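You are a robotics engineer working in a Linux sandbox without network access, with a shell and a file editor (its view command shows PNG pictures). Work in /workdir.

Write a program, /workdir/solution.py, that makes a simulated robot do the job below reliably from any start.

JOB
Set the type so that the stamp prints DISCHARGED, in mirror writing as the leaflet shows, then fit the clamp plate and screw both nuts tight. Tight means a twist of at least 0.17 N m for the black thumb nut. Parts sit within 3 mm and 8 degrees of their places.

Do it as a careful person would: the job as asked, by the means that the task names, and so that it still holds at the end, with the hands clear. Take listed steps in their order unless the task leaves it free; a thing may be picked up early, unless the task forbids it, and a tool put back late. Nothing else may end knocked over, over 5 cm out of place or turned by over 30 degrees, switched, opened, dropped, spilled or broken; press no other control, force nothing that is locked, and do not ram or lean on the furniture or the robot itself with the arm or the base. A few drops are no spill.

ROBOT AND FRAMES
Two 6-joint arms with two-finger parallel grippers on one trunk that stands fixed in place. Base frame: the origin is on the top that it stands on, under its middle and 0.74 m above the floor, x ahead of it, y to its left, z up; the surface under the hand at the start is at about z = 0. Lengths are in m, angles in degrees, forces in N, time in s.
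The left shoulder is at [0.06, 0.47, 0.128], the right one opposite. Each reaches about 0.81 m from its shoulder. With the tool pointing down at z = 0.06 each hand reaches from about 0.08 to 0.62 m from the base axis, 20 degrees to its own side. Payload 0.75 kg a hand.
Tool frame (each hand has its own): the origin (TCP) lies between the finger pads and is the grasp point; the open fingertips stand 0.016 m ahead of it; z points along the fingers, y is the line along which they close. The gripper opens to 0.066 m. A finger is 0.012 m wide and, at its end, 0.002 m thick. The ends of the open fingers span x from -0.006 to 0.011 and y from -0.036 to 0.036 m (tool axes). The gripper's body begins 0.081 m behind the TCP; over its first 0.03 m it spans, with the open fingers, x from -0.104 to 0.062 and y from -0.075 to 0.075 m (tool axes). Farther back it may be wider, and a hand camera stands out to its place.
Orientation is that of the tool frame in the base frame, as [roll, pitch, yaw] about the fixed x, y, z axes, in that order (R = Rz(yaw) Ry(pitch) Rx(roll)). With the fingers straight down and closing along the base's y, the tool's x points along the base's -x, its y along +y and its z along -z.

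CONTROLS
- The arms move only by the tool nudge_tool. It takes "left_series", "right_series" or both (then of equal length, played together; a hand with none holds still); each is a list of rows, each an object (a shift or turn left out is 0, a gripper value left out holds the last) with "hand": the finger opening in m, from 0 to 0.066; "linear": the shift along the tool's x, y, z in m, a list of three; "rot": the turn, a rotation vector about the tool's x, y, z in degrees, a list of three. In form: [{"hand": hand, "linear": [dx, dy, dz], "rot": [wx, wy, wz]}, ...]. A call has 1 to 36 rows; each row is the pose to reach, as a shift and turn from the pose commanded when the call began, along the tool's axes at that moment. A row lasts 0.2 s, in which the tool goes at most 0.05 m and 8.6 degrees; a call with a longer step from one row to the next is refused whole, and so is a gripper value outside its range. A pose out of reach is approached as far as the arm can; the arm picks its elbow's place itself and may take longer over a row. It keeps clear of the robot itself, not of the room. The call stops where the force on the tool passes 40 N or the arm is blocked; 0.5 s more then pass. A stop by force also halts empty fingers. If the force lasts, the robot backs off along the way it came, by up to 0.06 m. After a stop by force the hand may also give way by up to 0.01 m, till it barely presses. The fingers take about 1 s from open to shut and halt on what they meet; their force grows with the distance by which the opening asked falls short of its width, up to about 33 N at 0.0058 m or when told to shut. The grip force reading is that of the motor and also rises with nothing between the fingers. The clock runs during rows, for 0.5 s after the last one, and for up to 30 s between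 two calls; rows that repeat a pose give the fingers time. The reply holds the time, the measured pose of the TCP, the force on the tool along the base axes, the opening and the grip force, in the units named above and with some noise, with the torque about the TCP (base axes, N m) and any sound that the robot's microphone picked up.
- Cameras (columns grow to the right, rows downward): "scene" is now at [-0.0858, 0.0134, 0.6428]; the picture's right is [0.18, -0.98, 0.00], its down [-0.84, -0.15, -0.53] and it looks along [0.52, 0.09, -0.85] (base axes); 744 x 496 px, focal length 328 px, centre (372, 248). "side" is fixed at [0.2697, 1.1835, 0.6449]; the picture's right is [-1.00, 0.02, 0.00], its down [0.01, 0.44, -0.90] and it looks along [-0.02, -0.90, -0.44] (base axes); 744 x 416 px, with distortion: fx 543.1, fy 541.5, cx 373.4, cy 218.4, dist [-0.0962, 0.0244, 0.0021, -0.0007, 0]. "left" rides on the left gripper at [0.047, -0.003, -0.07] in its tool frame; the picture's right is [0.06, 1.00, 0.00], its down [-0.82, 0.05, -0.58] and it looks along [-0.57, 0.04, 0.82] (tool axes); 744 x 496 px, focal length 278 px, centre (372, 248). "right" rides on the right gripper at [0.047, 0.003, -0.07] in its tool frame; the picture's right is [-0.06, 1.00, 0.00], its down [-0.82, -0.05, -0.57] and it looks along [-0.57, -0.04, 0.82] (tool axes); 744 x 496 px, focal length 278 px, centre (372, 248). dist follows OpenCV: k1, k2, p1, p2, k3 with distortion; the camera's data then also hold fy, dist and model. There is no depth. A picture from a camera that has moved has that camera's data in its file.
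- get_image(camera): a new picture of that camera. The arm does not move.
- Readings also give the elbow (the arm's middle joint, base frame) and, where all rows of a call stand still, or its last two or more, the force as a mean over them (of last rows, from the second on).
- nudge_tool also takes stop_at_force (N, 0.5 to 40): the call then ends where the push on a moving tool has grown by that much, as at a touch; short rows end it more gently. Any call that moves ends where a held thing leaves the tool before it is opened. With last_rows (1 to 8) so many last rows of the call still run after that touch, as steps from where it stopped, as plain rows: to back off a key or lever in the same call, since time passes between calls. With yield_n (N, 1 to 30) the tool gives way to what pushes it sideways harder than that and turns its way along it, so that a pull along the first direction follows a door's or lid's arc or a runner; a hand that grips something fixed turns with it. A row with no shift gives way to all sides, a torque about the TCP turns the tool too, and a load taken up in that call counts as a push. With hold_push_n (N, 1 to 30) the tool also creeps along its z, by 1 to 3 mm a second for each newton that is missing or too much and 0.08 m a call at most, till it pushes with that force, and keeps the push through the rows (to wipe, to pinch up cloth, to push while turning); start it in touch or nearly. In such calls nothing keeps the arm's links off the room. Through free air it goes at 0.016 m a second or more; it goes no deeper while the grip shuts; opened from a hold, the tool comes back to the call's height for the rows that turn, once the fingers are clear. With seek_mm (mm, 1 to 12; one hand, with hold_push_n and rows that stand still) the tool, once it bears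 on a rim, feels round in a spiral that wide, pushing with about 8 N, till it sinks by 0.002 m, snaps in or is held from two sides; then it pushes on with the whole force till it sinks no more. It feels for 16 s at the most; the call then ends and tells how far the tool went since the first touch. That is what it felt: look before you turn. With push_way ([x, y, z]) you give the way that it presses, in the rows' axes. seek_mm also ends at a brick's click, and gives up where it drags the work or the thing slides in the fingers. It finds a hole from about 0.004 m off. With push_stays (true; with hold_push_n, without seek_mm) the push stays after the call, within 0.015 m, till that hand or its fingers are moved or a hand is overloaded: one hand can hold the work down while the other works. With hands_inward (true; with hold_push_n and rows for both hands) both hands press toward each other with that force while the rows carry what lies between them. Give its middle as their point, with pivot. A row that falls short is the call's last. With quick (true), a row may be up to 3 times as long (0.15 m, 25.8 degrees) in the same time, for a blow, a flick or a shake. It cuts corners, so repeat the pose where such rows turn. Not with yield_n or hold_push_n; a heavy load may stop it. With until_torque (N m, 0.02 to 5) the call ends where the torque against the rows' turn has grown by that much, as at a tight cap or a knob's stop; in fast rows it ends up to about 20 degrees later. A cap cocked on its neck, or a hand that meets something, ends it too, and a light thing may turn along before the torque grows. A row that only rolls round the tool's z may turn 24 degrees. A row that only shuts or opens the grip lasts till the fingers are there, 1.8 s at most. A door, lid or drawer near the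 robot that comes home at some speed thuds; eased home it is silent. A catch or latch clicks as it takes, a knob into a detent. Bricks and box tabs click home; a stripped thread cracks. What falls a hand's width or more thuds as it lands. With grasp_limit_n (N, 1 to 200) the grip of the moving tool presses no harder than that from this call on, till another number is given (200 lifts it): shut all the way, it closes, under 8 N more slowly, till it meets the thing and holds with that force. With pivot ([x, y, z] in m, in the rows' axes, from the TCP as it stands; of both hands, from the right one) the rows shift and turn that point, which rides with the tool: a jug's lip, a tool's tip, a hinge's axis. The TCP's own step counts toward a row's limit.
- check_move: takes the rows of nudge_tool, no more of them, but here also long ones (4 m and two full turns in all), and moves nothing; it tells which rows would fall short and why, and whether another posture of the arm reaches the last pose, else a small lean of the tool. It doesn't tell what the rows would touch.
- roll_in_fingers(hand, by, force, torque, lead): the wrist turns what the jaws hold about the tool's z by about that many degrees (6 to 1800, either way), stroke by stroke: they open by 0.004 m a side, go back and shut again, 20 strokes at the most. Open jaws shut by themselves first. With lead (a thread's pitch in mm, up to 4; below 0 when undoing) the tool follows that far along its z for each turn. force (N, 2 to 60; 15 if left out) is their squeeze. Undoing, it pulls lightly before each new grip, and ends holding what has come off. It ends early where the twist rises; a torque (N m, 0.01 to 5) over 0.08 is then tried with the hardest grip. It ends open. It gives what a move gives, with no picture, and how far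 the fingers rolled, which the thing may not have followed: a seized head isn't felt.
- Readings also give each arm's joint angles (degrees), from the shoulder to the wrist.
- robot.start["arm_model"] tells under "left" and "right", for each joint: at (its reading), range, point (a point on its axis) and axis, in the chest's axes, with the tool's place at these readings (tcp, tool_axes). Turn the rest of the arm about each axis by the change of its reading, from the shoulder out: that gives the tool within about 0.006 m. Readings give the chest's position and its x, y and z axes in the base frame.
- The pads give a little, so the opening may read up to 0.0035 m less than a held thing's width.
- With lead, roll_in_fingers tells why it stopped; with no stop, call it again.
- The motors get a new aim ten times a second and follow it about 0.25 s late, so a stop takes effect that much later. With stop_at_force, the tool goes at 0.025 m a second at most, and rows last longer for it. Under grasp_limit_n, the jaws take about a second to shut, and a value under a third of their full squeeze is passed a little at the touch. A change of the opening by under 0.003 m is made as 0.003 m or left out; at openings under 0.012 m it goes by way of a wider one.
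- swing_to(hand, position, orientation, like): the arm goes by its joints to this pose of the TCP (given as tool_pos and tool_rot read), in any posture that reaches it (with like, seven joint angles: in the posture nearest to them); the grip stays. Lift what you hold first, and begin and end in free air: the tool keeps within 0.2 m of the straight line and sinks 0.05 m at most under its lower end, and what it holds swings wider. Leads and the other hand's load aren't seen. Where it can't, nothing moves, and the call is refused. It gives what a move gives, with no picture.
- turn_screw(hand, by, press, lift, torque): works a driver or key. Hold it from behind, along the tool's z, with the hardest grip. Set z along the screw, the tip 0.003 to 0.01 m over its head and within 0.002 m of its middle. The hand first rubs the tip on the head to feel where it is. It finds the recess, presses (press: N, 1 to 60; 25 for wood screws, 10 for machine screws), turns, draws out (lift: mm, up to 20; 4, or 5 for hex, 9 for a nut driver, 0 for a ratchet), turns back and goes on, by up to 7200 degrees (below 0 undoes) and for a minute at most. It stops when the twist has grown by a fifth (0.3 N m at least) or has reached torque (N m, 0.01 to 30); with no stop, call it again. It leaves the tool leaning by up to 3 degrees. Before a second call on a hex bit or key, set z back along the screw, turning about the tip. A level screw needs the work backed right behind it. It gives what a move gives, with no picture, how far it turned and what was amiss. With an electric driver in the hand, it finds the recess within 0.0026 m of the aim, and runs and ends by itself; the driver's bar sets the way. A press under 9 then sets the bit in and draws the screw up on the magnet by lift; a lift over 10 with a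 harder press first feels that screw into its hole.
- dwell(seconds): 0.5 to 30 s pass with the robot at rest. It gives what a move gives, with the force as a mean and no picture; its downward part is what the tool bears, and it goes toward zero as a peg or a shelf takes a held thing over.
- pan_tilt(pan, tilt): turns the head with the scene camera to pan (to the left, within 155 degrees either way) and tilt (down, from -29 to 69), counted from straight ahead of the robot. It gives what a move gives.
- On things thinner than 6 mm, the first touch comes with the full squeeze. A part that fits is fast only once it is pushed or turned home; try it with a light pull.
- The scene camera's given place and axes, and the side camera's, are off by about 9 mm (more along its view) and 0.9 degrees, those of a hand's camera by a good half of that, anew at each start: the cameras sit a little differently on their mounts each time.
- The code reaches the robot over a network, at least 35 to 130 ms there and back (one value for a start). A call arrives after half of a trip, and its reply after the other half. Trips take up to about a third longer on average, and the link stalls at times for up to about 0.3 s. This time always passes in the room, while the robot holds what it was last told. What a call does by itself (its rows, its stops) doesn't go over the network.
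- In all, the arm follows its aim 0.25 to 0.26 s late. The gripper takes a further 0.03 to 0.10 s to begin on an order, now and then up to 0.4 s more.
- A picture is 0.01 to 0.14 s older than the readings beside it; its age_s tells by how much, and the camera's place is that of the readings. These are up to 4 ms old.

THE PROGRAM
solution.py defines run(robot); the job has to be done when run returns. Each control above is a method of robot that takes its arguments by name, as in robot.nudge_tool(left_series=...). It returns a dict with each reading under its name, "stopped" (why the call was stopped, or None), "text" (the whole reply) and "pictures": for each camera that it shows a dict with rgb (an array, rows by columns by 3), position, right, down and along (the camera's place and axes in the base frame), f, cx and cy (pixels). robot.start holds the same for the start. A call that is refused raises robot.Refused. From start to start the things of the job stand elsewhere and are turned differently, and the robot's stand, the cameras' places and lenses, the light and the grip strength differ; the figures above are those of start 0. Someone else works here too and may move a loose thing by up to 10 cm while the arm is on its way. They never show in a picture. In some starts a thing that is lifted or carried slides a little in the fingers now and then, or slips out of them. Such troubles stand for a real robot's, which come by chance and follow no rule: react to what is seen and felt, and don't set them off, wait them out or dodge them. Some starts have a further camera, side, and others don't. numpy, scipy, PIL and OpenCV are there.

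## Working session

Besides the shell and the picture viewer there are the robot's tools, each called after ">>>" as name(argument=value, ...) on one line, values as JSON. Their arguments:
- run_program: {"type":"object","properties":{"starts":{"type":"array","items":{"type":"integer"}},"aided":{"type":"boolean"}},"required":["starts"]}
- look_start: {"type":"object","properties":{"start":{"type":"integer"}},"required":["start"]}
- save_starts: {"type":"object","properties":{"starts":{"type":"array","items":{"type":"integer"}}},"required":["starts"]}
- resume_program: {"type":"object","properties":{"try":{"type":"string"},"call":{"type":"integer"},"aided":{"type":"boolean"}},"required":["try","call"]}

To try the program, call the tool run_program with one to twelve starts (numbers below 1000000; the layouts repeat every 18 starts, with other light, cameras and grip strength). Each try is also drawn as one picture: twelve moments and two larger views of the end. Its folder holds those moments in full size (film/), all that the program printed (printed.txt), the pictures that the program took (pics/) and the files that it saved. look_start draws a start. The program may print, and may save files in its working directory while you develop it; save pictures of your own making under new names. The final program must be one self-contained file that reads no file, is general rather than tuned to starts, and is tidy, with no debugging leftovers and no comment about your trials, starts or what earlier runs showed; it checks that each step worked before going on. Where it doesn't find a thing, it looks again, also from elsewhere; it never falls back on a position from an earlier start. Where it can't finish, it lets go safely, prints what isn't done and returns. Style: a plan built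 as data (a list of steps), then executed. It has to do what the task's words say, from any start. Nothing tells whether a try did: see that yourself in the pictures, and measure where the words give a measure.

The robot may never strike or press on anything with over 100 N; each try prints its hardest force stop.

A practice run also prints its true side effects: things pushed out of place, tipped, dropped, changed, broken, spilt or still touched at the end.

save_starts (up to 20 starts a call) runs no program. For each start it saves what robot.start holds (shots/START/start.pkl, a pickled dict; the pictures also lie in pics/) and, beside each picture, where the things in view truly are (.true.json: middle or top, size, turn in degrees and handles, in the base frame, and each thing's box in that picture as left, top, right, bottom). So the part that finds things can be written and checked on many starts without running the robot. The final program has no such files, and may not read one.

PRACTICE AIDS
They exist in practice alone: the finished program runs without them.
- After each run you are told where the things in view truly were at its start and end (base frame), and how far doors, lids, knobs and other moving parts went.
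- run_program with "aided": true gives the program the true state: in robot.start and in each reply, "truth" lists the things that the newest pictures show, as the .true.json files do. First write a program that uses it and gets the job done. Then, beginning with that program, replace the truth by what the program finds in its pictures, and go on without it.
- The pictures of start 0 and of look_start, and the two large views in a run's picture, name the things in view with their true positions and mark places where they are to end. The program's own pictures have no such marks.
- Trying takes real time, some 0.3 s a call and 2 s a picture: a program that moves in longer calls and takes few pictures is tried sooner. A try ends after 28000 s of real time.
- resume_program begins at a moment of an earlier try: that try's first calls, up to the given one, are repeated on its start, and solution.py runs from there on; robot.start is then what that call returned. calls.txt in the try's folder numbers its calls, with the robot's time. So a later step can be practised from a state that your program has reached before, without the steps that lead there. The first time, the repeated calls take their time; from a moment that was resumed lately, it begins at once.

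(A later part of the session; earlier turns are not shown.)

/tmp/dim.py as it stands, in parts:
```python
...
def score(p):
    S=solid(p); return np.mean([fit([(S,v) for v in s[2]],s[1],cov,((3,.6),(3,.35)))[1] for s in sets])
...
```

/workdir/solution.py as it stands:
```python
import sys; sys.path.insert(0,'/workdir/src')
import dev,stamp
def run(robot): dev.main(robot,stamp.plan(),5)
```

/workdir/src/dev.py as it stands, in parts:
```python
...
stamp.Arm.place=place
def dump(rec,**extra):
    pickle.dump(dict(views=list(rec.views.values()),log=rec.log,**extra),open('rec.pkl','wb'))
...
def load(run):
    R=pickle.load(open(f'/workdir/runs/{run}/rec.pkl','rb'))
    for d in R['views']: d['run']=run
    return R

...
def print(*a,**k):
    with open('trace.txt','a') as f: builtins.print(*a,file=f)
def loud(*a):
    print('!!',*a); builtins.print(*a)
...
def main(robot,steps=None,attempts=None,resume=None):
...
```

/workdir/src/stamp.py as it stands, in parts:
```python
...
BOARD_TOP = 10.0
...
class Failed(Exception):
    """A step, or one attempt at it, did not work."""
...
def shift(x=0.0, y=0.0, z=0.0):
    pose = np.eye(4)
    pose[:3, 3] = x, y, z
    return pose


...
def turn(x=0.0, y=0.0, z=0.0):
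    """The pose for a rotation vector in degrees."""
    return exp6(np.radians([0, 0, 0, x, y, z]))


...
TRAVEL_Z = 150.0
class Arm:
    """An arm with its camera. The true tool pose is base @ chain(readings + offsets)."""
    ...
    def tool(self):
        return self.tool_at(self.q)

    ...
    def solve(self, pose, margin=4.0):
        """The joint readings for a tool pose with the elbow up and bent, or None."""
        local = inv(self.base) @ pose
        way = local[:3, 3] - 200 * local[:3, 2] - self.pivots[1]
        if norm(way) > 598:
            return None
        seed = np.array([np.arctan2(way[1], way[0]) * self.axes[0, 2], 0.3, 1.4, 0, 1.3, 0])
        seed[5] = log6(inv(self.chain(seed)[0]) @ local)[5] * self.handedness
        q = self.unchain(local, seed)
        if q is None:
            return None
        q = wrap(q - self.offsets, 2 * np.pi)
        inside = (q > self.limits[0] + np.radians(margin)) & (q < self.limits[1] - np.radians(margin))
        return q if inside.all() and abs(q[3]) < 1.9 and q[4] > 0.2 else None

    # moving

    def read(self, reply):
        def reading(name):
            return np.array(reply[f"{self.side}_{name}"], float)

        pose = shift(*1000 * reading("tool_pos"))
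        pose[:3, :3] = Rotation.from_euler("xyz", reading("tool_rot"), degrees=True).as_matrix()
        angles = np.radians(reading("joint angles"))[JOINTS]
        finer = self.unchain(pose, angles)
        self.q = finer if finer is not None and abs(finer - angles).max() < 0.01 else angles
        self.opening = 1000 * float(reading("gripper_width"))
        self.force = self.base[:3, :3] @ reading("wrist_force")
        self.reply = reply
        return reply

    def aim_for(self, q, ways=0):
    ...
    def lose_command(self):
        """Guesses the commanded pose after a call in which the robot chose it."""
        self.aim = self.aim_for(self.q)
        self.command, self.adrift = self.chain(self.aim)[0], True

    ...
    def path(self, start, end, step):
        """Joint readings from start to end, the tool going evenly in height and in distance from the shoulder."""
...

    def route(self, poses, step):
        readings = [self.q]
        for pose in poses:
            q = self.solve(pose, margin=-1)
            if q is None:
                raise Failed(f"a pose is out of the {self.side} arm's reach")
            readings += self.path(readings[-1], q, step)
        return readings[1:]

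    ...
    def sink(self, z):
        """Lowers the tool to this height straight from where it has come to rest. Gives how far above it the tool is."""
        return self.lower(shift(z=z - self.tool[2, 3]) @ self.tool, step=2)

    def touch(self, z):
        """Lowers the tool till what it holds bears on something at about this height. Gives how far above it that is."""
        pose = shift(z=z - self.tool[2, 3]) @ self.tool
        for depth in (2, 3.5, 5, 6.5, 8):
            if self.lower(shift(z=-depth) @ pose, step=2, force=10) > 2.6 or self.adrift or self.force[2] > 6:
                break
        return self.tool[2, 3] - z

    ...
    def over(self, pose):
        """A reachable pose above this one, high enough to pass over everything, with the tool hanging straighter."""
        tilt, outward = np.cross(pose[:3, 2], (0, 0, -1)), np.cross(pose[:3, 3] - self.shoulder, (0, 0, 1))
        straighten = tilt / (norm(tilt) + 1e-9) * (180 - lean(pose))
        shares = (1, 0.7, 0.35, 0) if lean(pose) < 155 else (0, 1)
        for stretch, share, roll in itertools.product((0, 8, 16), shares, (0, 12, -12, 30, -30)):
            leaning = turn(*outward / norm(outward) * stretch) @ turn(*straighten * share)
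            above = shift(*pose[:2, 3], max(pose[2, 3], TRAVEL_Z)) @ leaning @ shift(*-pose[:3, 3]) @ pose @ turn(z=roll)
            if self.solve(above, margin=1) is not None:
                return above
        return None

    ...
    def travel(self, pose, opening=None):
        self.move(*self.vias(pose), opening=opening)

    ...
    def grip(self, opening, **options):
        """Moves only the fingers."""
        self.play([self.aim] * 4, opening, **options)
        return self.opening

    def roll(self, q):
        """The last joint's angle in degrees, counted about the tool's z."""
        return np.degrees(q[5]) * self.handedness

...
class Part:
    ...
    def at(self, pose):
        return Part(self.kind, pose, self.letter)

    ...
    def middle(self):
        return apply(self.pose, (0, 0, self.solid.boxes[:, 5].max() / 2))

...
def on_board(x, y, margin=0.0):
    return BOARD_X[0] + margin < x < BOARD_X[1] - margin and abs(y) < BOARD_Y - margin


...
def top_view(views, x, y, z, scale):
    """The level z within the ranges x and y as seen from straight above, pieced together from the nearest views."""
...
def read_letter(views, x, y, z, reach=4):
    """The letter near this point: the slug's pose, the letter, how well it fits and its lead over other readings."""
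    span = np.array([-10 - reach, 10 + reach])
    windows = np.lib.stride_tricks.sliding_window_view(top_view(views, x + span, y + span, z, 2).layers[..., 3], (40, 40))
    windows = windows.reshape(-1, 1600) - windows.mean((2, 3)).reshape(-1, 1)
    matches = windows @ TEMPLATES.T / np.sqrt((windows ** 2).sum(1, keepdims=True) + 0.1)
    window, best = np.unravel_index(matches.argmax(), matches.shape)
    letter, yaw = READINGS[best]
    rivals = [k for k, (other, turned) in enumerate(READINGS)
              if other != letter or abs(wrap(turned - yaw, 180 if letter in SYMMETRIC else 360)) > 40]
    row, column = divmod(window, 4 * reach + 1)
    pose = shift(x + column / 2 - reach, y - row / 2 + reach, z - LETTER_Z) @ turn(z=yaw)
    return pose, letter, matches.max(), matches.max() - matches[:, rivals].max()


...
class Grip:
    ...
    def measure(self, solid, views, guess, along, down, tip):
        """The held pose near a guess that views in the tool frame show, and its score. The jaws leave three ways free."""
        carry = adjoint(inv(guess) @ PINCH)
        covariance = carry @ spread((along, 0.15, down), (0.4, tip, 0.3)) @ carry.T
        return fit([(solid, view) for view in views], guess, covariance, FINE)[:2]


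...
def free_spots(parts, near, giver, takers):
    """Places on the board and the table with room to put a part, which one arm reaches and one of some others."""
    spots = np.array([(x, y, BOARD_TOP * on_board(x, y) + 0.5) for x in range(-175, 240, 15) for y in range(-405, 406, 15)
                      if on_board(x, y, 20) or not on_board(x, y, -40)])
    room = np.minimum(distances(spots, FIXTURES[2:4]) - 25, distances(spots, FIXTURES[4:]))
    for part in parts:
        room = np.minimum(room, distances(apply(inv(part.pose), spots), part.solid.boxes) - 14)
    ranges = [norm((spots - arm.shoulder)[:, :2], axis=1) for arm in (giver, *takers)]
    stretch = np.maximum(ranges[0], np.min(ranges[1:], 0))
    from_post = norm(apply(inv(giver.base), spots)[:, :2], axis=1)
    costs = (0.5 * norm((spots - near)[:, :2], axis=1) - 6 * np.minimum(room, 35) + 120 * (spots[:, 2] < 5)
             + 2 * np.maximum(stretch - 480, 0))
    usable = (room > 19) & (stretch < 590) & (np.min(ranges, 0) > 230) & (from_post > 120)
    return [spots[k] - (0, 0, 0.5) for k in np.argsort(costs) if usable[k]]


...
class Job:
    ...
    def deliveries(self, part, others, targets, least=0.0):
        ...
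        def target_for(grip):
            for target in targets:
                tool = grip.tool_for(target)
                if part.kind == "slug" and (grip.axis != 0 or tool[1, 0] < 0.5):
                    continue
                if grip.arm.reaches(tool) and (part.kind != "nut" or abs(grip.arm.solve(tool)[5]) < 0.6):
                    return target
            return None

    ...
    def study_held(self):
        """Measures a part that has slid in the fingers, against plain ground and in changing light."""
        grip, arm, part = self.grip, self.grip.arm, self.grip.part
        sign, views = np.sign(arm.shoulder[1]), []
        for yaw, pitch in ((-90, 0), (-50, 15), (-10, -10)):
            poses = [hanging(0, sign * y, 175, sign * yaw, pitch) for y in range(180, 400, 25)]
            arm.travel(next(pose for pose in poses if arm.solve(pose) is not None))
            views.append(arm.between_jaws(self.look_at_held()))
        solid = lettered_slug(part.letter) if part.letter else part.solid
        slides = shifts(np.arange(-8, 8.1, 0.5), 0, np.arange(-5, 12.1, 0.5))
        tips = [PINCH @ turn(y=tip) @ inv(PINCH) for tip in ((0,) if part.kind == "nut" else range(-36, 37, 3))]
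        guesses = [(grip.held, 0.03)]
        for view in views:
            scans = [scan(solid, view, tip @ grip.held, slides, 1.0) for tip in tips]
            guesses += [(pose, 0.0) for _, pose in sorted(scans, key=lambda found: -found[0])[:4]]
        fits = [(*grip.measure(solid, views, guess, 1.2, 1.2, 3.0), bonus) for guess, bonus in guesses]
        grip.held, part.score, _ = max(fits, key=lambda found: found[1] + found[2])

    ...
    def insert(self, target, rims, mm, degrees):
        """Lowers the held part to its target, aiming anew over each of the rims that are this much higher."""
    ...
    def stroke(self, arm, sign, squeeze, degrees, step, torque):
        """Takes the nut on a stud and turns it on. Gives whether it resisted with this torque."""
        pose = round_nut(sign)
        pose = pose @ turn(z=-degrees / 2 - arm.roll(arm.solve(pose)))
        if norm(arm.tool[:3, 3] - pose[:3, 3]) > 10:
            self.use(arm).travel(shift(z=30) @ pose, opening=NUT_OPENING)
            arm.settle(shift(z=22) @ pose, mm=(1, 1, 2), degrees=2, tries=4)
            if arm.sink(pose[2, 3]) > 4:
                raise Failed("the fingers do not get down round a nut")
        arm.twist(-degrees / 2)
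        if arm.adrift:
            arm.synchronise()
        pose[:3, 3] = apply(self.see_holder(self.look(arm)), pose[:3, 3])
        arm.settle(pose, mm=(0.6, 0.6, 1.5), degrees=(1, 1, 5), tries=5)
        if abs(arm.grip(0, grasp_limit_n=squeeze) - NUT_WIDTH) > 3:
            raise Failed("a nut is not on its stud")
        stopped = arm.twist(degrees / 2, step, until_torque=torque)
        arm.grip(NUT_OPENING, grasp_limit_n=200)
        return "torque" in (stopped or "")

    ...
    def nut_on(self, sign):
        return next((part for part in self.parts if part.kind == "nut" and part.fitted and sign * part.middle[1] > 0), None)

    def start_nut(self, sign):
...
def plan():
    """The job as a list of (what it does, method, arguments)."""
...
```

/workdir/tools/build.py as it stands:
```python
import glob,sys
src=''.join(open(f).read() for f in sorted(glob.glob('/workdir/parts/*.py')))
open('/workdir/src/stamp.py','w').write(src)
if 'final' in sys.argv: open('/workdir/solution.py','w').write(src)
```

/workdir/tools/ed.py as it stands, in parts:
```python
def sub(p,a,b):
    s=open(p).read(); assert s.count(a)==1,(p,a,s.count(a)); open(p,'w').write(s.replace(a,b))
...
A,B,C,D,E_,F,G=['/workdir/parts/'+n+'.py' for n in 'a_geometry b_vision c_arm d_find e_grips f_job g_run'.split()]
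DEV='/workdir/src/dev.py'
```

View /workdir/v/sym.png

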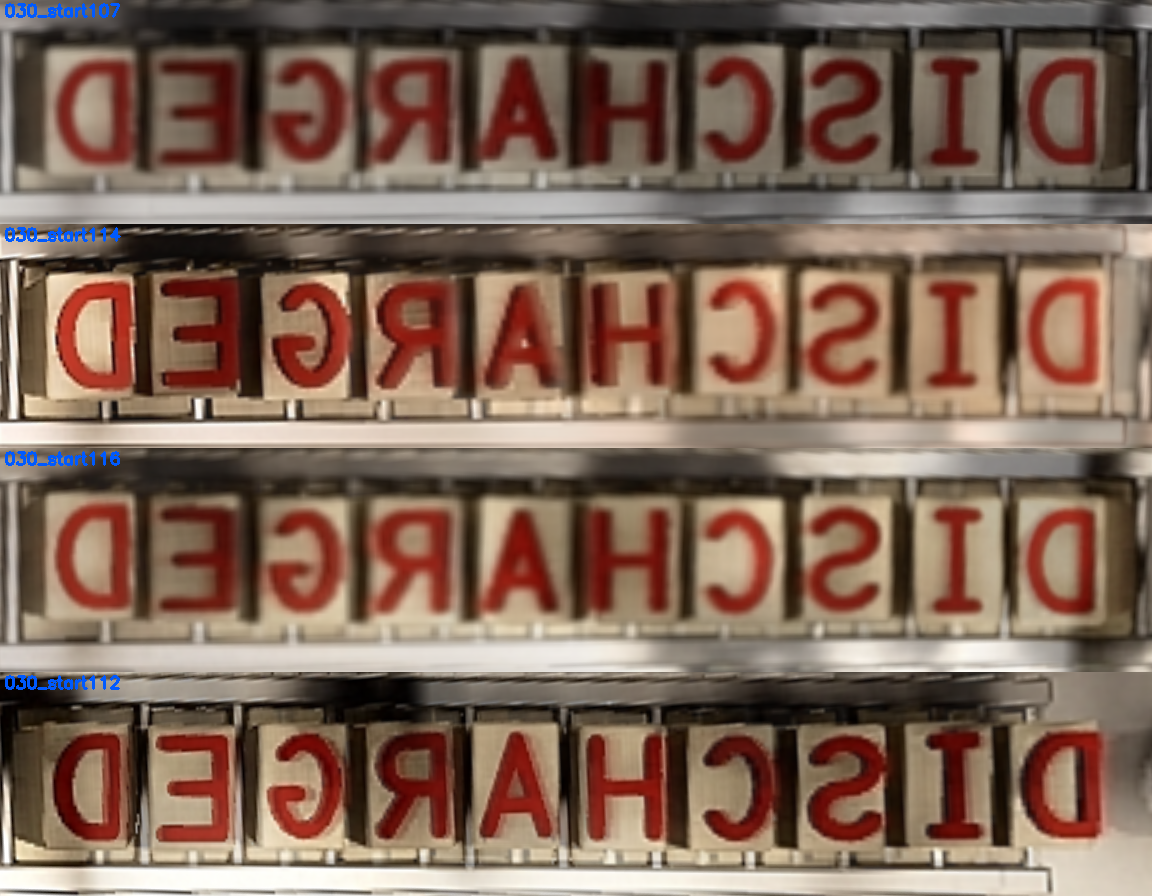

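```bash
cd /workdir && cat tools/ed.py && python -m pyflakes src/stamp.py 2>&1 | head; python - <<'E'
import ast,re,collections
src=open('src/stamp.py').read()
t=ast.parse(src)
names=collections.Counter(re.findall(r'[A-Za-z_][A-Za-z_0-9]*',src))
defs=[]
for n in ast.walk(t):
    if isinstance(n,(ast.FunctionDef,ast.ClassDef)): defs.append(n.name)
    if isinstance(n,ast.Attribute) and isinstance(n.ctx,ast.Store): defs.append(n.attr)
for n in t.body:
    if isinstance(n,ast.Assign):
        for x in ast.walk(n):
            if isinstance(x,ast.Name) and isinstance(x.ctx,ast.Store): defs.append(x.id)
print('once',sorted({d for d in defs if names[d]<2}))
# unused args/locals
for f in ast.walk(t):
    if isinstance(f,ast.FunctionDef):
        loads={x.id for x in ast.walk(f) if isinstance(x,ast.Name) and isinstance(x.ctx,ast.Load)}
        stores={x.id for x in ast.walk(f) if isinstance(x,ast.Name) and isinstance(x.ctx,ast.Store)}|{a.arg for a in f.args.args}
        u=stores-loads-{'_','self'}
        if u: print(f.name,u)
loadattrs={x.attr for x in ast.walk(t) if isinstance(x,ast.Attribute) and isinstance(x.ctx,ast.Load)}
print('attrs never read',{x.attr for x in ast.walk(t) if isinstance(x,ast.Attribute) and isinstance(x.ctx,ast.Store)}-loadattrs)
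print([ (i+1,len(l)) for i,l in enumerate(src.splitlines()) if len(l)>120])
print([l for l in src.splitlines() if '#' in l and not l.strip().startswith('# ---')])
E
cat runs/029_start34/printed.txt; grep -h "" runs/02[0-9]_*/printed.txt | sed 's/set letter [0-9]*, [A-Z]/set letter/' | cut -c1-110 | sort | uniq -c | sort -rn | head -30
```

```text
def sub(p,a,b):
    s=open(p).read(); assert s.count(a)==1,(p,a,s.count(a)); open(p,'w').write(s.replace(a,b))
def between(p,a,b,new):
    s=open(p).read(); i=s.index(a); j=s.index(b,i) if b else len(s); open(p,'w').write(s[:i]+new+s[j:])
A,B,C,D,E_,F,G=['/workdir/parts/'+n+'.py' for n in 'a_geometry b_vision c_arm d_find e_grips f_job g_run'.split()]
DEV='/workdir/src/dev.py'
python3.13: No module named pyflakes
once ['run']
attrs never read {'reply'}
[(577, 121), (581, 121), (603, 121), (906, 122), (1118, 122), (1152, 122), (1610, 124)]
['    # kinematics', '    # moving', '    # looking', "# The strokes of the raised letters as (y, x) in a slug's frame: its origin under the foot, x to the letter's top.", '# How a part can rest on level ground: its pose there, and the height of the outline that shows from above.', '# The levels on which parts are looked for, each with its ranges in x and y.', "# Grips on the plate: how far from its middle, and the tool's pitch.", '# Strokes on a nut: squeeze in N, degrees in all and in a row, and the torque in N m that ends them.', '    # getting to know the arms and the table', '    # planning', '    # handling', '    # the steps']
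fit the clamp plate: the left arm did not get through: stopped in row 6 (left hand): the held thing left the tool; the commanded pose is now the measured one
fit the clamp plate: the left arm did not get through: stopped in row 13 (left hand): the held thing left the tool; the commanded pose is now the measured one
     10 set letter: the jaws did not close on a slug
      7 tighten the right nut: the right arm did not get through: None
      6 let go: the right arm did not get through: None
      6 ^^^^^^
      6 TypeError: instrument.<locals>.rl() takes 4 positional arguments but 5 were given
      6   File "/workdir/src/stamp.py", line 994, in find_parts
      6   File "/workdir/src/stamp.py", line 931, in upright_slug
      6   File "/workdir/src/stamp.py", line 1682, in attempt
      6   File "/workdir/src/stamp.py", line 1258, in survey
      6   File "/workdir/src/dev.py", line 82, in g
      6   File "/workdir/src/dev.py", line 141, in g
      6     ~~~~~~^^
      6     try: r=f(s,*a,**k)
      6     self.parts += find_parts(views, self.parts)
      6     return f(job,*a)
      6     pose, letter, match, lead = read_letter(views, x, y, ground + LETTER_Z, reach)
      6     found += [upright_slug(views, *place, level) for place in places if can_rest(*place, level)]
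      6     action()
      6            ~^^^^^^^^^^
      6               ~~~~~~~~~~~~^^^^^^^^^^^^^^^^^^^^^^
      6                   ~~~~~~~~~~^^^^^^^^^^^^^^^^^^^
      6                                 ~~~~~~~~~~~^^^^^^^^^^^^^^^^^^^^^^^^^^^^^^^^^^^^^^^
      6 
      3 set letter: a slug is not where it was
      2 tighten the right nut: a nut is not on its stud
      2 set letter: the left arm did not get through: stopped in row 36 (left hand): the held thing left the tool; the
      2 set letter: a slug's letter cannot be read
      2 Not done: tighten the right nut; start the left nut; tighten the left nut; take the hands clear
      1 up 1156.8 [0.3346, -0.0206, 0.1117] [3.6, -3.4, -1.5] []  ([0.334, -0.023, 0.099], -69.0, 1, [[0.335, 0.075, 0
      1 up 1134.7 [0.3348, -0.0206, 0.1123] [-0.4, -3.9, -1.3] []  ([0.334, -0.023, 0.099], -69.0, 1, [[0.335, 0.075, 
```

```bash
cd /workdir && python - <<'E'
import sys; sys.path.insert(0,'tools')
from ed import *
sub(C,"        self.reply = reply\n        return reply\n","        return reply\n")
sub(DEV,"def dump(rec,","_read=stamp.Arm.read\ndef read(a,reply):\n    a.reply=reply; return _read(a,reply)\nstamp.Arm.read=read\ndef dump(rec,")
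sub(C,'"""Lowers the tool to this height straight from where it has come to rest. Gives how far above it the tool is."""','"""Lowers the tool to this height straight from where it rests. Gives how far above it the tool is."""')
sub(C,'"""Lowers the tool till what it holds bears on something at about this height. Gives how far above it that is."""','"""Lowers the tool till its load bears on something at about this height. Gives how far above it that is."""')
sub(C,"""            above = shift(*pose[:2, 3], max(pose[2, 3], TRAVEL_Z)) @ leaning @ shift(*-pose[:3, 3]) @ pose @ turn(z=roll)
""","""            rotation = leaning @ shift(*-pose[:3, 3]) @ pose @ turn(z=roll)
            above = shift(*pose[:2, 3], max(pose[2, 3], TRAVEL_Z)) @ rotation
""")
sub(D,"""    windows = np.lib.stride_tricks.sliding_window_view(top_view(views, x + span, y + span, z, 2).layers[..., 3], (40, 40))
""","""    red = top_view(views, x + span, y + span, z, 2).layers[..., 3]
    windows = np.lib.stride_tricks.sliding_window_view(red, (40, 40))
""")
sub(E_,'"""The held pose near a guess that views in the tool frame show, and its score. The jaws leave three ways free."""','"""The held pose near a guess, by views in the tool frame, and its score. The jaws leave three ways free."""')
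sub(E_,"""    spots = np.array([(x, y, BOARD_TOP * on_board(x, y) + 0.5) for x in range(-175, 240, 15) for y in range(-405, 406, 15)
                      if on_board(x, y, 20) or not on_board(x, y, -40)])
""","""    places = itertools.product(range(-175, 240, 15), range(-405, 406, 15))
    spots = np.array([(x, y, BOARD_TOP * on_board(x, y) + 0.5) for x, y in places
                      if on_board(x, y, 20) or not on_board(x, y, -40)])
""")
sub(F,"""        return next((part for part in self.parts if part.kind == "nut" and part.fitted and sign * part.middle[1] > 0), None)
""","""        nuts = (part for part in self.parts if part.kind == "nut" and part.fitted)
        return next((nut for nut in nuts if sign * nut.middle[1] > 0), None)
""")
# no None where joint readings are needed
sub(C,"""    def route(self, poses, step):
        readings = [self.q]
        for pose in poses:
            q = self.solve(pose, margin=-1)
            if q is None:
                raise Failed(f"a pose is out of the {self.side} arm's reach")
            readings += self.path(readings[-1], q, step)
""","""    def route(self, poses, step):
        readings = [self.q]
        for pose in poses:
            readings += self.path(readings[-1], self.joints_for(pose), step)
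""")
sub(C,"""        return q if inside.all() and abs(q[3]) < 1.9 and q[4] > 0.2 else None
""","""        return q if inside.all() and abs(q[3]) < 1.9 and q[4] > 0.2 else None

    def joints_for(self, pose):
        q = self.solve(pose, margin=-1)
        if q is None:
            raise Failed(f"a pose is out of the {self.side} arm's reach")
        return q
""")
sub(F,"abs(grip.arm.solve(tool)[5]) < 0.6","abs(grip.arm.joints_for(tool)[5]) < 0.6")
sub(F,"arm.roll(arm.solve(pose))","arm.roll(arm.joints_for(pose))")
sub(F,"arm.travel(next(pose for pose in poses if arm.solve(pose) is not None))","arm.travel(min(poses, key=lambda pose: arm.solve(pose) is None))")
E
python tools/build.py; awk 'length>120' src/stamp.py; grep -l "left the tool\|slipped" runs/*/trace.txt; for f in $(grep -l "left the tool\|slipped" runs/*/trace.txt); do echo "## $f"; grep -B4 -A1 "left the tool\|slipped" $f | cut -c1-170; done | head -90
```

```text
runs/021_start13/trace.txt
runs/021_start8/trace.txt
runs/027_start13/trace.txt
runs/029_start34/trace.txt
## runs/021_start13/trace.txt
  [119] lower -> 0.4  F[0.  0.2 1.3] err[ 2.  -0.6  0.4]
  [120] settle -> True [-0.9 -0.6 -0.8 -0.1 -0.2 -0.1]
 [123] take -> [ 16.9   0.   23.4 -93.  -93.   50.2] s0.74
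 [123] put_down P[125. 255.  10.]h-60l0
!! set letter 3, S: the left arm did not get through: stopped in row 36 (left hand): the held thing left the tool; the commanded pose is now the measured one
[124] recover 
## runs/021_start8/trace.txt
  [199] lower -> 0.8  F[-0.4 -0.7  1.2] err[ 0.7 -1.5  0.8]
  [200] settle -> True [ 0.2  0.1  0.1 -0.  -0.2  0.1]
 [203] take -> [ 22.1   0.1  11.8 -69.6 -69.7  69. ] s0.57
 [203] put_down P[-10.  314.   15.5]h0l90
!! set letter 4, C: the left arm did not get through: stopped in row 36 (left hand): the held thing left the tool; the commanded pose is now the measured one
[204] recover 
## runs/027_start13/trace.txt
  [204] see_resting -> <slug C [ 88.5 308.3  24. ] hd119 ln0 s0.66><view n204 s0.78>
  [205] settle -> True [ 0.5  0.1 -0.2 -0.4  0.1 -0. ]
  [206] lower -> 0.3  F[-0.1  0.3  1.6] err[ 0.6 -1.5  0.3]
  [207] settle -> True [ 0.7  0.7 -0.3 -0.5  0.2  0. ]
!! set letter 4, C: the left arm did not get through: stopped in row 5 (left hand): the held thing left the tool; the commanded pose is now the measured one
[209] recover 
--
  [362] see_resting -> <slug G [ -75.5 -201.9   23.7] hd-101 ln1 s0.65><view n362 s0.75>
  [364] settle -> True [ 0.4  0.2  0.2 -0.2 -0.  -0. ]
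  [365] lower -> 0.9  F[0.8 0.1 0.9] err[-0.1 -0.   0.9]
  [365] settle -> True [-0.1  0.1 -0.9  0.  -0.   0.1]
!! set letter 8, G: the right arm did not get through: stopped in row 5 (right hand): the held thing left the tool; the commanded pose is now the measured one
[367] recover 
--
   [520] lower -> -2.3  F[-0.9  0.7  1. ] err[-0.6  0.3 -2.3]
   [521] settle -> True [ 0.4 -0.3  0.4 -0.1  0.5  0.1]
  [524] take -> [  3.5  -0.   11.4 127.1 127.2   0.2] s0.04
 [524] fetch -> P[ 0.   0.  81.2]h0l0
!! fit the clamp plate: the left arm did not get through: stopped in row 1 (left hand): the held thing left the tool; the commanded pose is now the measured one
[525] recover 
## runs/029_start34/trace.txt
 [433] settle -> True [ 0.3  0.2  0.2 -0.1 -0.   0.1]
 [434] lower -> 3.6  F[-1.4 -0.   4.8] err[-0.3 -0.1  3.6]
 [437] still_held -> False [   0.6   -0.2   18.4 -127.2 -126.8   -0.3] s0.63 w37.7 <view n437 s0.66>
 [443] study_held -> [   0.6    0.1   18.6 -126.6 -126.7    0.8] s0.62 w37.7 
!! fit the clamp plate: the left arm did not get through: stopped in row 6 (left hand): the held thing left the tool; the commanded pose is now the measured one
[444] recover 
--
   [486] lower -> 1.3  F[1.2 0.2 1.3] err[ 0.1 -1.   1.3]
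   [487] settle -> True [-0.5  0.1 -0.6 -0.1 -0.1 -0.1]
  [490] take -> [   2.3   -0.1   16.1  126.9 -127.2   -0.4] s0.54
 [490] fetch -> P[ 0.   0.  81.2]h0l0
!! fit the clamp plate: the left arm did not get through: stopped in row 13 (left hand): the held thing left the tool; the commanded pose is now the measured one
[492] recover 
```

```bash
cd /workdir && cat >> src/dev.py <<'E'

# ---- fault injection (practice only): opens the jaws in mid-carry
def inject(robot,chances,seed=0,most=None):
    rng=np.random.default_rng([seed,int(abs(sum(robot.start['left_joint angles']))*1000),int(robot.start['pictures']['scene']['rgb'].sum())%100000])
    S=dict(grip=None,left=None,count={})
    inner=stamp.Arm.play
    def play(a,aims,opening=None,**k):
        g=a.robot.job.grip
        if g is None or g.arm is not a or opening is not None or k: return inner(a,aims,opening,**k)
        if g is not S['grip']:
            kind=g.part.kind
            go=rng.random()<chances.get(kind,0) and S['count'].get(kind,0)<(most or {}).get(kind,99)
            S.update(grip=g,left=int(rng.integers(6,46)) if go else None)
        if S['left'] is None: return inner(a,aims)
        if S['left']>len(aims):
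            S['left']-=len(aims); return inner(a,aims)
        n=max(S['left'],1); S['left']=None; S['count'][g.part.kind]=S['count'].get(g.part.kind,0)+1
        inner(a,aims[:n]); inner(a,[a.aim]*4,g.width+(12 if g.part.kind=='slug' else 5)); inner(a,[a.aim]*4,0)
        loud(f'DROP {g.part.kind} {g.part.letter} at {g.part.at(a.tool@g.held).middle.round()} w{a.opening:.0f}')
        a.lose_command()
        return 'dropped on purpose'
    stamp.Arm.play=play
E
cat > solution.py <<'E'
import sys; sys.path.insert(0,'/workdir/src')
import dev,stamp
def run(robot):
    dev.inject(robot,dict(slug=0.25,plate=0.6,nut=0.7),0,dict(slug=3,plate=1,nut=3))
    dev.main(robot,stamp.plan(),7)
E
python -c "
import sys; sys.path.insert(0,'src'); import dev,numpy as np
R=dev.load('030_start111')
rows=[(p[0],p[2],p[7]) for p in R['plays']]
print(rows[20:60]); print(rows[-150:-90])"
```

```text
[(41, 'survey', 28), (43, 'survey', 5), (45, 'survey', 5), (47, 'survey', 5), (49, 'survey', 5), (51, 'survey', 6), (53, 'fetch', 18), (56, 'take', 13), (59, 'take', 2), (61, 'lower', 6), (62, 'take', 4), (63, 'take', 5), (66, '', 39), (69, '', 4), (71, 'lower', 4), (72, 'lower', 3), (74, '', 4), (75, '', 6), (78, 'fetch', 39), (81, 'take', 16), (84, 'take', 2), (86, 'lower', 6), (87, 'take', 4), (88, 'take', 5), (90, '', 20), (93, '', 6), (95, 'settle', 2), (96, 'settle', 2), (97, 'settle', 2), (98, 'settle', 2), (99, 'settle', 2), (100, 'lower', 3), (101, 'lower', 3), (103, '', 4), (104, '', 6), (106, 'fetch', 34), (109, 'take', 14), (112, 'take', 2), (114, 'lower', 6), (115, 'take', 4)]
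[(391, 'settle', 2), (392, 'settle', 2), (393, 'settle', 2), (394, 'lower', 4), (395, 'lower', 5), (397, 'fit_plate', 4), (398, 'fit_plate', 6), (402, 'take', 26), (405, 'take', 2), (407, 'lower', 6), (408, 'take', 4), (409, 'take', 5), (411, 'start_nut', 12), (414, 'start_nut', 5), (416, 'settle', 2), (417, 'lower', 3), (418, 'lower', 1), (419, 'lower', 2), (420, 'twist', 16), (422, 'start_nut', 4), (423, 'twist', 36), (425, 'settle', 2), (426, 'tighten_nut', 4), (427, 'twist', 36), (428, 'tighten_nut', 4), (429, 'twist', 36), (431, 'settle', 2), (432, 'settle', 2), (433, 'tighten_nut', 4), (434, 'twist', 36), (435, 'tighten_nut', 4), (436, 'twist', 36), (438, 'settle', 2), (439, 'settle', 2), (440, 'settle', 2), (441, 'tighten_nut', 4), (442, 'twist', 36), (443, 'tighten_nut', 4), (444, 'twist', 36), (446, 'settle', 2), (447, 'tighten_nut', 4), (448, 'twist', 36), (449, 'tighten_nut', 4), (450, 'twist', 36), (452, 'settle', 2), (453, 'settle', 2), (454, 'tighten_nut', 4), (455, 'twist', 36), (456, 'tighten_nut', 4), (457, 'twist', 36), (459, 'settle', 2), (460, 'tighten_nut', 4), (461, 'twist', 36), (462, 'tighten_nut', 4), (463, 'twist', 36), (465, 'settle', 2), (466, 'tighten_nut', 4), (467, 'twist', 36), (468, 'tighten_nut', 4), (469, 'twist', 13)]
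```

```bash
cd /workdir && sed -i "s/int(rng.integers(6,46))/int(rng.integers(6,26 if kind=='nut' else 36))/" src/dev.py && grep -n "rng.integers" src/dev.py
```

```text
163:            S.update(grip=g,left=int(rng.integers(6,26 if kind=='nut' else 36)) if go else None)
```

>>> run_program(starts=[126,131,133,135,137,139])

```text
start 126: the program ran to its end; ended at 1149 s after 675 calls; force stops 0; side effects: none; picture: runs/031_start126/film.png
truly, at the start (base frame, m): letter d slug middle [0.355, -0.239, 0.025], turned 127.0 degrees; letter i slug middle [0.2, 0.381, 0.006], turned -85.0 degrees; letter s slug middle [0.183, -0.283, 0.025], turned -138.0 degrees; letter c slug middle [0.404, 0.284, 0.025], turned 98.0 degrees; letter h slug middle [0.345, 0.239, 0.025], turned 152.0 degrees; letter a slug middle [0.279, -0.251, 0.025], turned -109.0 degrees; letter r slug middle [0.404, 0.333, 0.025], turned -109.0 degrees; letter g slug middle [0.205, 0.008, 0.025], turned 62.0 degrees; letter e slug middle [0.352, 0.288, 0.025], turned -56.0 degrees; letter d slug middle [0.415, -0.291, 0.025], turned 41.0 degrees; brass clamp plate middle [0.395, 0.025, 0.021], turned -90.0 degrees; black thumb nut middle [0.292, 0.167, 0.016], turned -3.0 degrees; black thumb nut middle [0.247, -0.114, 0.016], turned -168.0 degrees; stamp holder middle [0.285, 0.025, 0.053], turned -90.0 degrees; letter n slug middle [0.33, -0.155, 0.025], turned -90.0 degrees; letter t slug middle [0.23, 0.205, 0.025], turned -90.0 degrees
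truly, at the end (base frame, m): letter d slug middle [0.284, -0.035, 0.087], turned -90.0 degrees; letter i slug middle [0.284, -0.022, 0.087], turned -90.0 degrees; letter s slug middle [0.284, -0.008, 0.087], turned 90.0 degrees; letter c slug middle [0.284, 0.005, 0.087], turned -90.0 degrees; letter h slug middle [0.285, 0.018, 0.087], turned 90.0 degrees; letter a slug middle [0.281, 0.032, 0.09], turned -91.0 degrees; letter r slug middle [0.284, 0.046, 0.087], turned -90.0 degrees; letter g slug middle [0.284, 0.059, 0.087], turned -90.0 degrees; letter e slug middle [0.284, 0.072, 0.087], turned -90.0 degrees; letter d slug middle [0.285, 0.086, 0.087], turned -90.0 degrees; brass clamp plate middle [0.275, 0.026, 0.095], turned -90.0 degrees; black thumb nut middle [0.292, 0.167, 0.016], turned -3.0 degrees; black thumb nut middle [0.247, -0.114, 0.016], turned -168.0 degrees; letter t slug middle [0.23, 0.205, 0.025], turned -90.0 degrees; letter n slug middle [0.33, -0.155, 0.025], turned -90.0 degrees
DROP plate None at [ 18.  -2. 143.] w0
fit the clamp plate: the left arm did not get through: dropped on purpose
fit the clamp plate: the plate is not to be seen
fit the clamp plate: a plate has slipped out of the fingers
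fit the clamp plate: the plate is not to be seen
fit the clamp plate: the jaws did not close on a plate
fit the clamp plate: the plate is not to be seen
fit the clamp plate: the plate is not to be seen
Not done: fit the clamp plate; start the right nut; tighten the right nut; start the left nut; tighten the left nut; take the hands clear

start 131: the program ran to its end; ended at 1890 s after 1068 calls; force stops 0; side effects: none; picture: runs/031_start131/film.png
truly, at the start (base frame, m): letter d slug middle [0.147, -0.291, 0.025], turned 88.0 degrees; letter i slug middle [0.175, 0.247, 0.025], turned 101.0 degrees; letter s slug middle [0.33, -0.307, 0.025], turned 36.0 degrees; letter c slug middle [0.163, 0.289, 0.025], turned 134.0 degrees; letter h slug middle [0.145, 0.113, 0.025], turned 138.0 degrees; letter a slug middle [0.245, -0.383, 0.006], turned 135.0 degrees; letter r slug middle [0.102, 0.258, 0.025], turned 29.0 degrees; letter g slug middle [0.125, -0.046, 0.025], turned -43.0 degrees; letter e slug middle [0.305, 0.286, 0.025], turned -80.0 degrees; letter d slug middle [0.282, -0.308, 0.025], turned 109.0 degrees; brass clamp plate middle [0.295, -0.025, 0.021], turned -90.0 degrees; black thumb nut middle [0.254, 0.186, 0.016], turned 16.0 degrees; black thumb nut middle [0.3, -0.215, 0.016], turned -90.0 degrees; letter n slug middle [0.23, -0.205, 0.025], turned -90.0 degrees; stamp leaflet middle [0.445, -0.025, 0.133], turned -90.0 degrees
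truly, at the end (base frame, m): letter d slug middle [0.184, -0.086, 0.087], turned -90.0 degrees; letter i slug middle [0.184, -0.072, 0.087], turned 90.0 degrees; letter s slug middle [0.185, -0.059, 0.087], turned -90.0 degrees; letter c slug middle [0.185, -0.045, 0.087], turned -90.0 degrees; letter h slug middle [0.185, -0.032, 0.087], turned 90.0 degrees; letter a slug middle [0.185, -0.018, 0.087], turned -90.0 degrees; letter r slug middle [0.185, -0.005, 0.087], turned -90.0 degrees; letter g slug middle [0.185, 0.009, 0.087], turned -90.0 degrees; letter e slug middle [0.185, 0.022, 0.087], turned -90.0 degrees; letter d slug middle [0.185, 0.035, 0.087], turned -90.0 degrees; brass clamp plate middle [0.184, -0.026, 0.084], turned -90.0 degrees; black thumb nut middle [0.185, 0.073, 0.093], turned -173.0 degrees; black thumb nut middle [0.185, -0.123, 0.093], turned -61.0 degrees; letter n slug middle [0.23, -0.205, 0.025], turned -90.0 degrees; letter t slug middle [0.13, 0.155, 0.025], turned -90.0 degrees
DROP slug D at [  93. -223.  129.] w0
set letter 1, D: the right arm did not get through: dropped on purpose
DROP slug D at [  77. -169.  130.] w0
set letter 1, D: the right arm did not get through: dropped on purpose
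set letter 6, A: a slug has turned in the fingers
DROP slug E at [ 73. 138. 133.] w0
set letter 9, E: the left arm did not get through: dropped on purpose
DROP nut None at [ 68. 211. 119.] w0
start the left nut: the left arm did not get through: dropped on purpose
DROP nut None at [ 21. 124. 138.] w0
start the left nut: the left arm did not get through: dropped on purpose
DROP nut None at [ 17. 183.  98.] w0
start the left nut: the left arm did not get through: dropped on purpose

start 133: the program ran to its end; ended at 2213 s after 1256 calls; force stops 0; side effects: none; picture: runs/031_start133/film.png
truly, at the start (base frame, m): letter d slug middle [0.152, -0.334, 0.006], turned 127.0 degrees; letter i slug middle [0.306, 0.326, 0.025], turned 24.0 degrees; letter s slug middle [0.288, -0.261, 0.025], turned -102.0 degrees; letter c slug middle [0.18, 0.286, 0.025], turned -158.0 degrees; letter h slug middle [0.124, 0.026, 0.025], turned 77.0 degrees; letter a slug middle [0.094, -0.286, 0.025], turned -128.0 degrees; letter r slug middle [0.265, 0.294, 0.025], turned -56.0 degrees; letter g slug middle [0.115, -0.06, 0.025], turned -100.0 degrees; letter e slug middle [0.227, 0.345, 0.025], turned -167.0 degrees; letter d slug middle [0.093, -0.24, 0.025], turned -109.0 degrees; brass clamp plate middle [0.295, 0.025, 0.021], turned -90.0 degrees; black thumb nut middle [0.176, 0.214, 0.016], turned -161.0 degrees; black thumb nut middle [0.139, -0.121, 0.016], turned 179.0 degrees; stamp leaflet middle [0.445, 0.025, 0.133], turned -90.0 degrees; letter n slug middle [0.23, -0.155, 0.025], turned -90.0 degrees; stamp holder middle [0.185, 0.025, 0.053], turned -90.0 degrees
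truly, at the end (base frame, m): letter d slug middle [0.184, 0.086, 0.087], turned -90.0 degrees; letter i slug middle [0.185, -0.022, 0.087], turned -90.0 degrees; letter s slug middle [0.185, -0.009, 0.087], turned 90.0 degrees; letter c slug middle [0.185, 0.005, 0.087], turned -90.0 degrees; letter h slug middle [0.185, 0.018, 0.087], turned -90.0 degrees; letter a slug middle [0.185, 0.032, 0.087], turned -90.0 degrees; letter r slug middle [0.185, 0.045, 0.087], turned -90.0 degrees; letter g slug middle [0.184, 0.058, 0.087], turned -90.0 degrees; letter e slug middle [0.184, 0.072, 0.087], turned -90.0 degrees; letter d slug middle [0.185, -0.036, 0.087], turned -90.0 degrees; brass clamp plate middle [0.184, 0.024, 0.084], turned -90.0 degrees; black thumb nut middle [0.185, 0.123, 0.093], turned -8.0 degrees; black thumb nut middle [0.185, -0.073, 0.093], turned -149.0 degrees; letter n slug middle [0.23, -0.155, 0.025], turned -90.0 degrees; letter t slug middle [0.13, 0.205, 0.025], turned -90.0 degrees
DROP slug None at [ -10. -272.   79.] w0
set letter 10, D: the right arm did not get through: dropped on purpose
set letter 10, D: the right arm did not get through: stopped in row 7 (right hand): the held thing left the tool; the commanded pose is now the measured one
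DROP slug None at [ -20. -211.  107.] w0
set letter 10, D: the right arm did not get through: dropped on purpose
DROP nut None at [ -6. 176. 138.] w0
start the left nut: the left arm did not get through: dropped on purpose
DROP nut None at [ -4. 166. 138.] w0
start the left nut: the left arm did not get through: dropped on purpose

start 135: the program ran to its end; ended at 2013 s after 1139 calls; force stops 0; side effects: none; picture: runs/031_start135/film.png
truly, at the start (base frame, m): letter d slug middle [0.274, -0.197, 0.025], turned -101.0 degrees; letter i slug middle [0.107, 0.289, 0.025], turned 129.0 degrees; letter s slug middle [0.188, -0.242, 0.025], turned -45.0 degrees; letter c slug middle [0.308, 0.354, 0.025], turned 2.0 degrees; letter h slug middle [0.255, 0.111, 0.025], turned -170.0 degrees; letter a slug middle [0.166, -0.199, 0.025], turned 60.0 degrees; letter r slug middle [0.284, 0.306, 0.025], turned 19.0 degrees; letter g slug middle [0.141, -0.06, 0.025], turned -172.0 degrees; letter e slug middle [0.19, 0.273, 0.025], turned 47.0 degrees; letter d slug middle [0.274, -0.237, 0.025], turned 0.0 degrees; brass clamp plate middle [0.295, 0.025, 0.021], turned -90.0 degrees; black thumb nut middle [0.232, 0.242, 0.016], turned 161.0 degrees; black thumb nut middle [0.312, -0.119, 0.016], turned -24.0 degrees; stamp leaflet middle [0.445, 0.025, 0.133], turned -90.0 degrees; letter n slug middle [0.23, -0.155, 0.025], turned -90.0 degrees; stamp holder middle [0.185, 0.025, 0.053], turned -90.0 degrees
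truly, at the end (base frame, m): letter d slug middle [0.185, 0.085, 0.087], turned -90.0 degrees; letter i slug middle [0.185, -0.022, 0.087], turned 90.0 degrees; letter s slug middle [0.185, -0.009, 0.087], turned -90.0 degrees; letter c slug middle [0.185, 0.005, 0.087], turned -89.0 degrees; letter h slug middle [0.185, 0.018, 0.087], turned 90.0 degrees; letter a slug middle [0.185, 0.032, 0.087], turned -89.0 degrees; letter r slug middle [0.185, 0.045, 0.087], turned -90.0 degrees; letter g slug middle [0.185, 0.058, 0.087], turned -90.0 degrees; letter e slug middle [0.185, 0.072, 0.087], turned -90.0 degrees; letter d slug middle [0.185, -0.036, 0.087], turned -90.0 degrees; brass clamp plate middle [0.184, 0.025, 0.084], turned -90.0 degrees; black thumb nut middle [0.185, 0.123, 0.093], turned 41.0 degrees; black thumb nut middle [0.185, -0.073, 0.093], turned 13.0 degrees; letter t slug middle [0.13, 0.205, 0.025], turned -90.0 degrees; letter n slug middle [0.23, -0.155, 0.025], turned -90.0 degrees
DROP slug S at [ -1. -34.  96.] w15
set letter 3, S: the right arm was stopped
DROP slug C at [ 75.  68. 128.] w0
set letter 4, C: the left arm did not get through: dropped on purpose
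DROP slug C at [ -2. -18. 112.] w0
set letter 4, C: the left arm did not get through: dropped on purpose
DROP plate None at [ -1.   2. 112.] w0
fit the clamp plate: the left arm did not get through: dropped on purpose
DROP nut None at [  85. -124.  140.] w0
start the right nut: the right arm did not get through: dropped on purpose
DROP nut None at [ 50. 215. 121.] w0
start the left nut: the left arm did not get through: dropped on purpose
DROP nut None at [ 44. 192. 136.] w0
start the left nut: the left arm did not get through: dropped on purpose
start the left nut: no nut is to be seen

start 137: the program ran to its end; ended at 1988 s after 1138 calls; force stops 0; side effects: none; picture: runs/031_start137/film.png
truly, at the start (base frame, m): letter d slug middle [0.281, -0.38, 0.006], turned -107.0 degrees; letter i slug middle [0.278, 0.262, 0.025], turned -151.0 degrees; letter s slug middle [0.162, -0.269, 0.025], turned 59.0 degrees; letter c slug middle [0.183, 0.221, 0.025], turned -153.0 degrees; letter h slug middle [0.168, 0.153, 0.025], turned -112.0 degrees; letter a slug middle [0.285, -0.297, 0.025], turned 107.0 degrees; letter r slug middle [0.123, 0.295, 0.025], turned -54.0 degrees; letter g slug middle [0.139, -0.138, 0.025], turned 169.0 degrees; letter e slug middle [0.175, 0.322, 0.006], turned 141.0 degrees; letter d slug middle [0.189, -0.341, 0.025], turned -167.0 degrees; brass clamp plate middle [0.295, -0.025, 0.021], turned -90.0 degrees; black thumb nut middle [0.26, 0.186, 0.016], turned 115.0 degrees; black thumb nut middle [0.11, -0.094, 0.016], turned 174.0 degrees; stamp holder middle [0.185, -0.025, 0.053], turned -90.0 degrees; stamp leaflet middle [0.445, -0.025, 0.133], turned -90.0 degrees; stamp board middle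 [0.205, -0.025, 0.032], turned -90.0 degrees
truly, at the end (base frame, m): letter d slug middle [0.185, 0.036, 0.087], turned -90.0 degrees; letter i slug middle [0.185, -0.072, 0.087], turned 90.0 degrees; letter s slug middle [0.185, -0.059, 0.087], turned -90.0 degrees; letter c slug middle [0.185, -0.045, 0.087], turned -90.0 degrees; letter h slug middle [0.185, -0.031, 0.087], turned 90.0 degrees; letter a slug middle [0.185, -0.018, 0.087], turned -90.0 degrees; letter r slug middle [0.185, -0.004, 0.087], turned -90.0 degrees; letter g slug middle [0.185, 0.009, 0.087], turned -90.0 degrees; letter e slug middle [0.185, 0.023, 0.087], turned -90.0 degrees; letter d slug middle [0.185, -0.085, 0.087], turned -90.0 degrees; brass clamp plate middle [0.185, -0.026, 0.084], turned -90.0 degrees; black thumb nut middle [0.185, -0.123, 0.093], turned -19.0 degrees; black thumb nut middle [0.237, -0.111, 0.022], turned -100.0 degrees; letter n slug middle [0.23, -0.205, 0.025], turned -90.0 degrees; letter t slug middle [0.13, 0.155, 0.025], turned -90.0 degrees
DROP slug A at [  97. -178.  131.] w0
set letter 6, A: the right arm did not get through: dropped on purpose
DROP slug R at [-61. 320. 132.] w0
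set letter 7, R: the left arm did not get through: dropped on purpose
DROP slug None at [  97. -358.   89.] w0
set letter 8, G: the right arm did not get through: dropped on purpose
DROP plate None at [111.  -4.  97.] w0
fit the clamp plate: the right arm did not get through: dropped on purpose
DROP nut None at [ -3. -98. 128.] w0
start the right nut: the right arm did not get through: dropped on purpose
DROP nut None at [ 86.  82. 138.] w0
start the right nut: the left arm did not get through: dropped on purpose
DROP nut None at [ 56. -15. 138.] w0
start the right nut: the right arm did not get through: dropped on purpose
start the right nut: no nut is to be seen
start the left nut: no nut is to be seen
start the left nut: no nut is to be seen
start the left nut: no nut is to be seen
start the left nut: no nut is to be seen
start the left nut: no nut is to be seen
start the left nut: no nut is to be seen
start the left nut: no nut is to be seen
Not done: start the left nut; tighten the left nut; take the hands clear

start 139: the program ran to its end; ended at 2197 s after 1198 calls; force stops 0; side effects: none; picture: runs/031_start139/film.png
truly, at the start (base frame, m): letter d slug middle [0.301, -0.207, 0.025], turned -147.0 degrees; letter i slug middle [0.23, 0.344, 0.025], turned -74.0 degrees; letter s slug middle [0.264, -0.331, 0.006], turned 131.0 degrees; letter c slug middle [0.273, 0.333, 0.025], turned 29.0 degrees; letter h slug middle [0.258, 0.223, 0.025], turned -70.0 degrees; letter a slug middle [0.326, -0.242, 0.025], turned -106.0 degrees; letter r slug middle [0.367, 0.324, 0.006], turned -150.0 degrees; letter g slug middle [0.11, -0.177, 0.025], turned 170.0 degrees; letter e slug middle [0.127, 0.351, 0.025], turned -178.0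 degrees; letter d slug middle [0.156, -0.295, 0.025], turned 96.0 degrees; brass clamp plate middle [0.295, 0.025, 0.021], turned -90.0 degrees; black thumb nut middle [0.111, 0.031, 0.016], turned 101.0 degrees; black thumb nut middle [0.247, -0.051, 0.016], turned 21.0 degrees; stamp leaflet middle [0.445, 0.025, 0.133], turned -90.0 degrees; letter n slug middle [0.23, -0.155, 0.025], turned -90.0 degrees; stamp holder middle [0.185, 0.025, 0.053], turned -90.0 degrees
truly, at the end (base frame, m): letter d slug middle [0.185, -0.036, 0.087], turned -90.0 degrees; letter i slug middle [0.184, -0.022, 0.087], turned -90.0 degrees; letter s slug middle [0.184, -0.009, 0.087], turned 90.0 degrees; letter c slug middle [0.184, 0.005, 0.087], turned -90.0 degrees; letter h slug middle [0.184, 0.018, 0.087], turned -90.0 degrees; letter a slug middle [0.185, 0.032, 0.087], turned -90.0 degrees; letter r slug middle [0.185, 0.045, 0.087], turned -90.0 degrees; letter g slug middle [0.185, 0.059, 0.087], turned -90.0 degrees; letter e slug middle [0.185, 0.072, 0.087], turned -90.0 degrees; letter d slug middle [0.185, 0.086, 0.087], turned -90.0 degrees; brass clamp plate middle [0.184, 0.025, 0.084], turned -90.0 degrees; black thumb nut middle [0.184, 0.123, 0.093], turned -50.0 degrees; black thumb nut middle [0.185, -0.073, 0.093], turned -128.0 degrees; letter t slug middle [0.13, 0.205, 0.025], turned -90.0 degrees; letter n slug middle [0.23, -0.155, 0.025], turned -90.0 degrees; seal press leaflet middle [0.419, -0.859, 0.398], turned -90.0 degrees
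set letter 3, S: there is no way to take a slug
DROP slug None at [  95. -291.  100.] w0
set letter 3, S: the right arm did not get through: dropped on purpose
DROP slug C at [ 57.  62. 130.] w0
set letter 4, C: the left arm did not get through: dropped on purpose
DROP slug G at [ -53. -123.  130.] w0
set letter 8, G: the right arm did not get through: dropped on purpose
DROP nut None at [-42.  43. 140.] w0
start the left nut: the left arm did not get through: dropped on purpose
start the left nut: no nut is to be seen
DROP nut None at [-59.  34. 135.] w0
start the left nut: the left arm did not get through: dropped on purpose
DROP nut None at [-73.  58. 139.] w0
start the left nut: the left arm did not get through: dropped on purpose
start the left nut: no nut is to be seen
```

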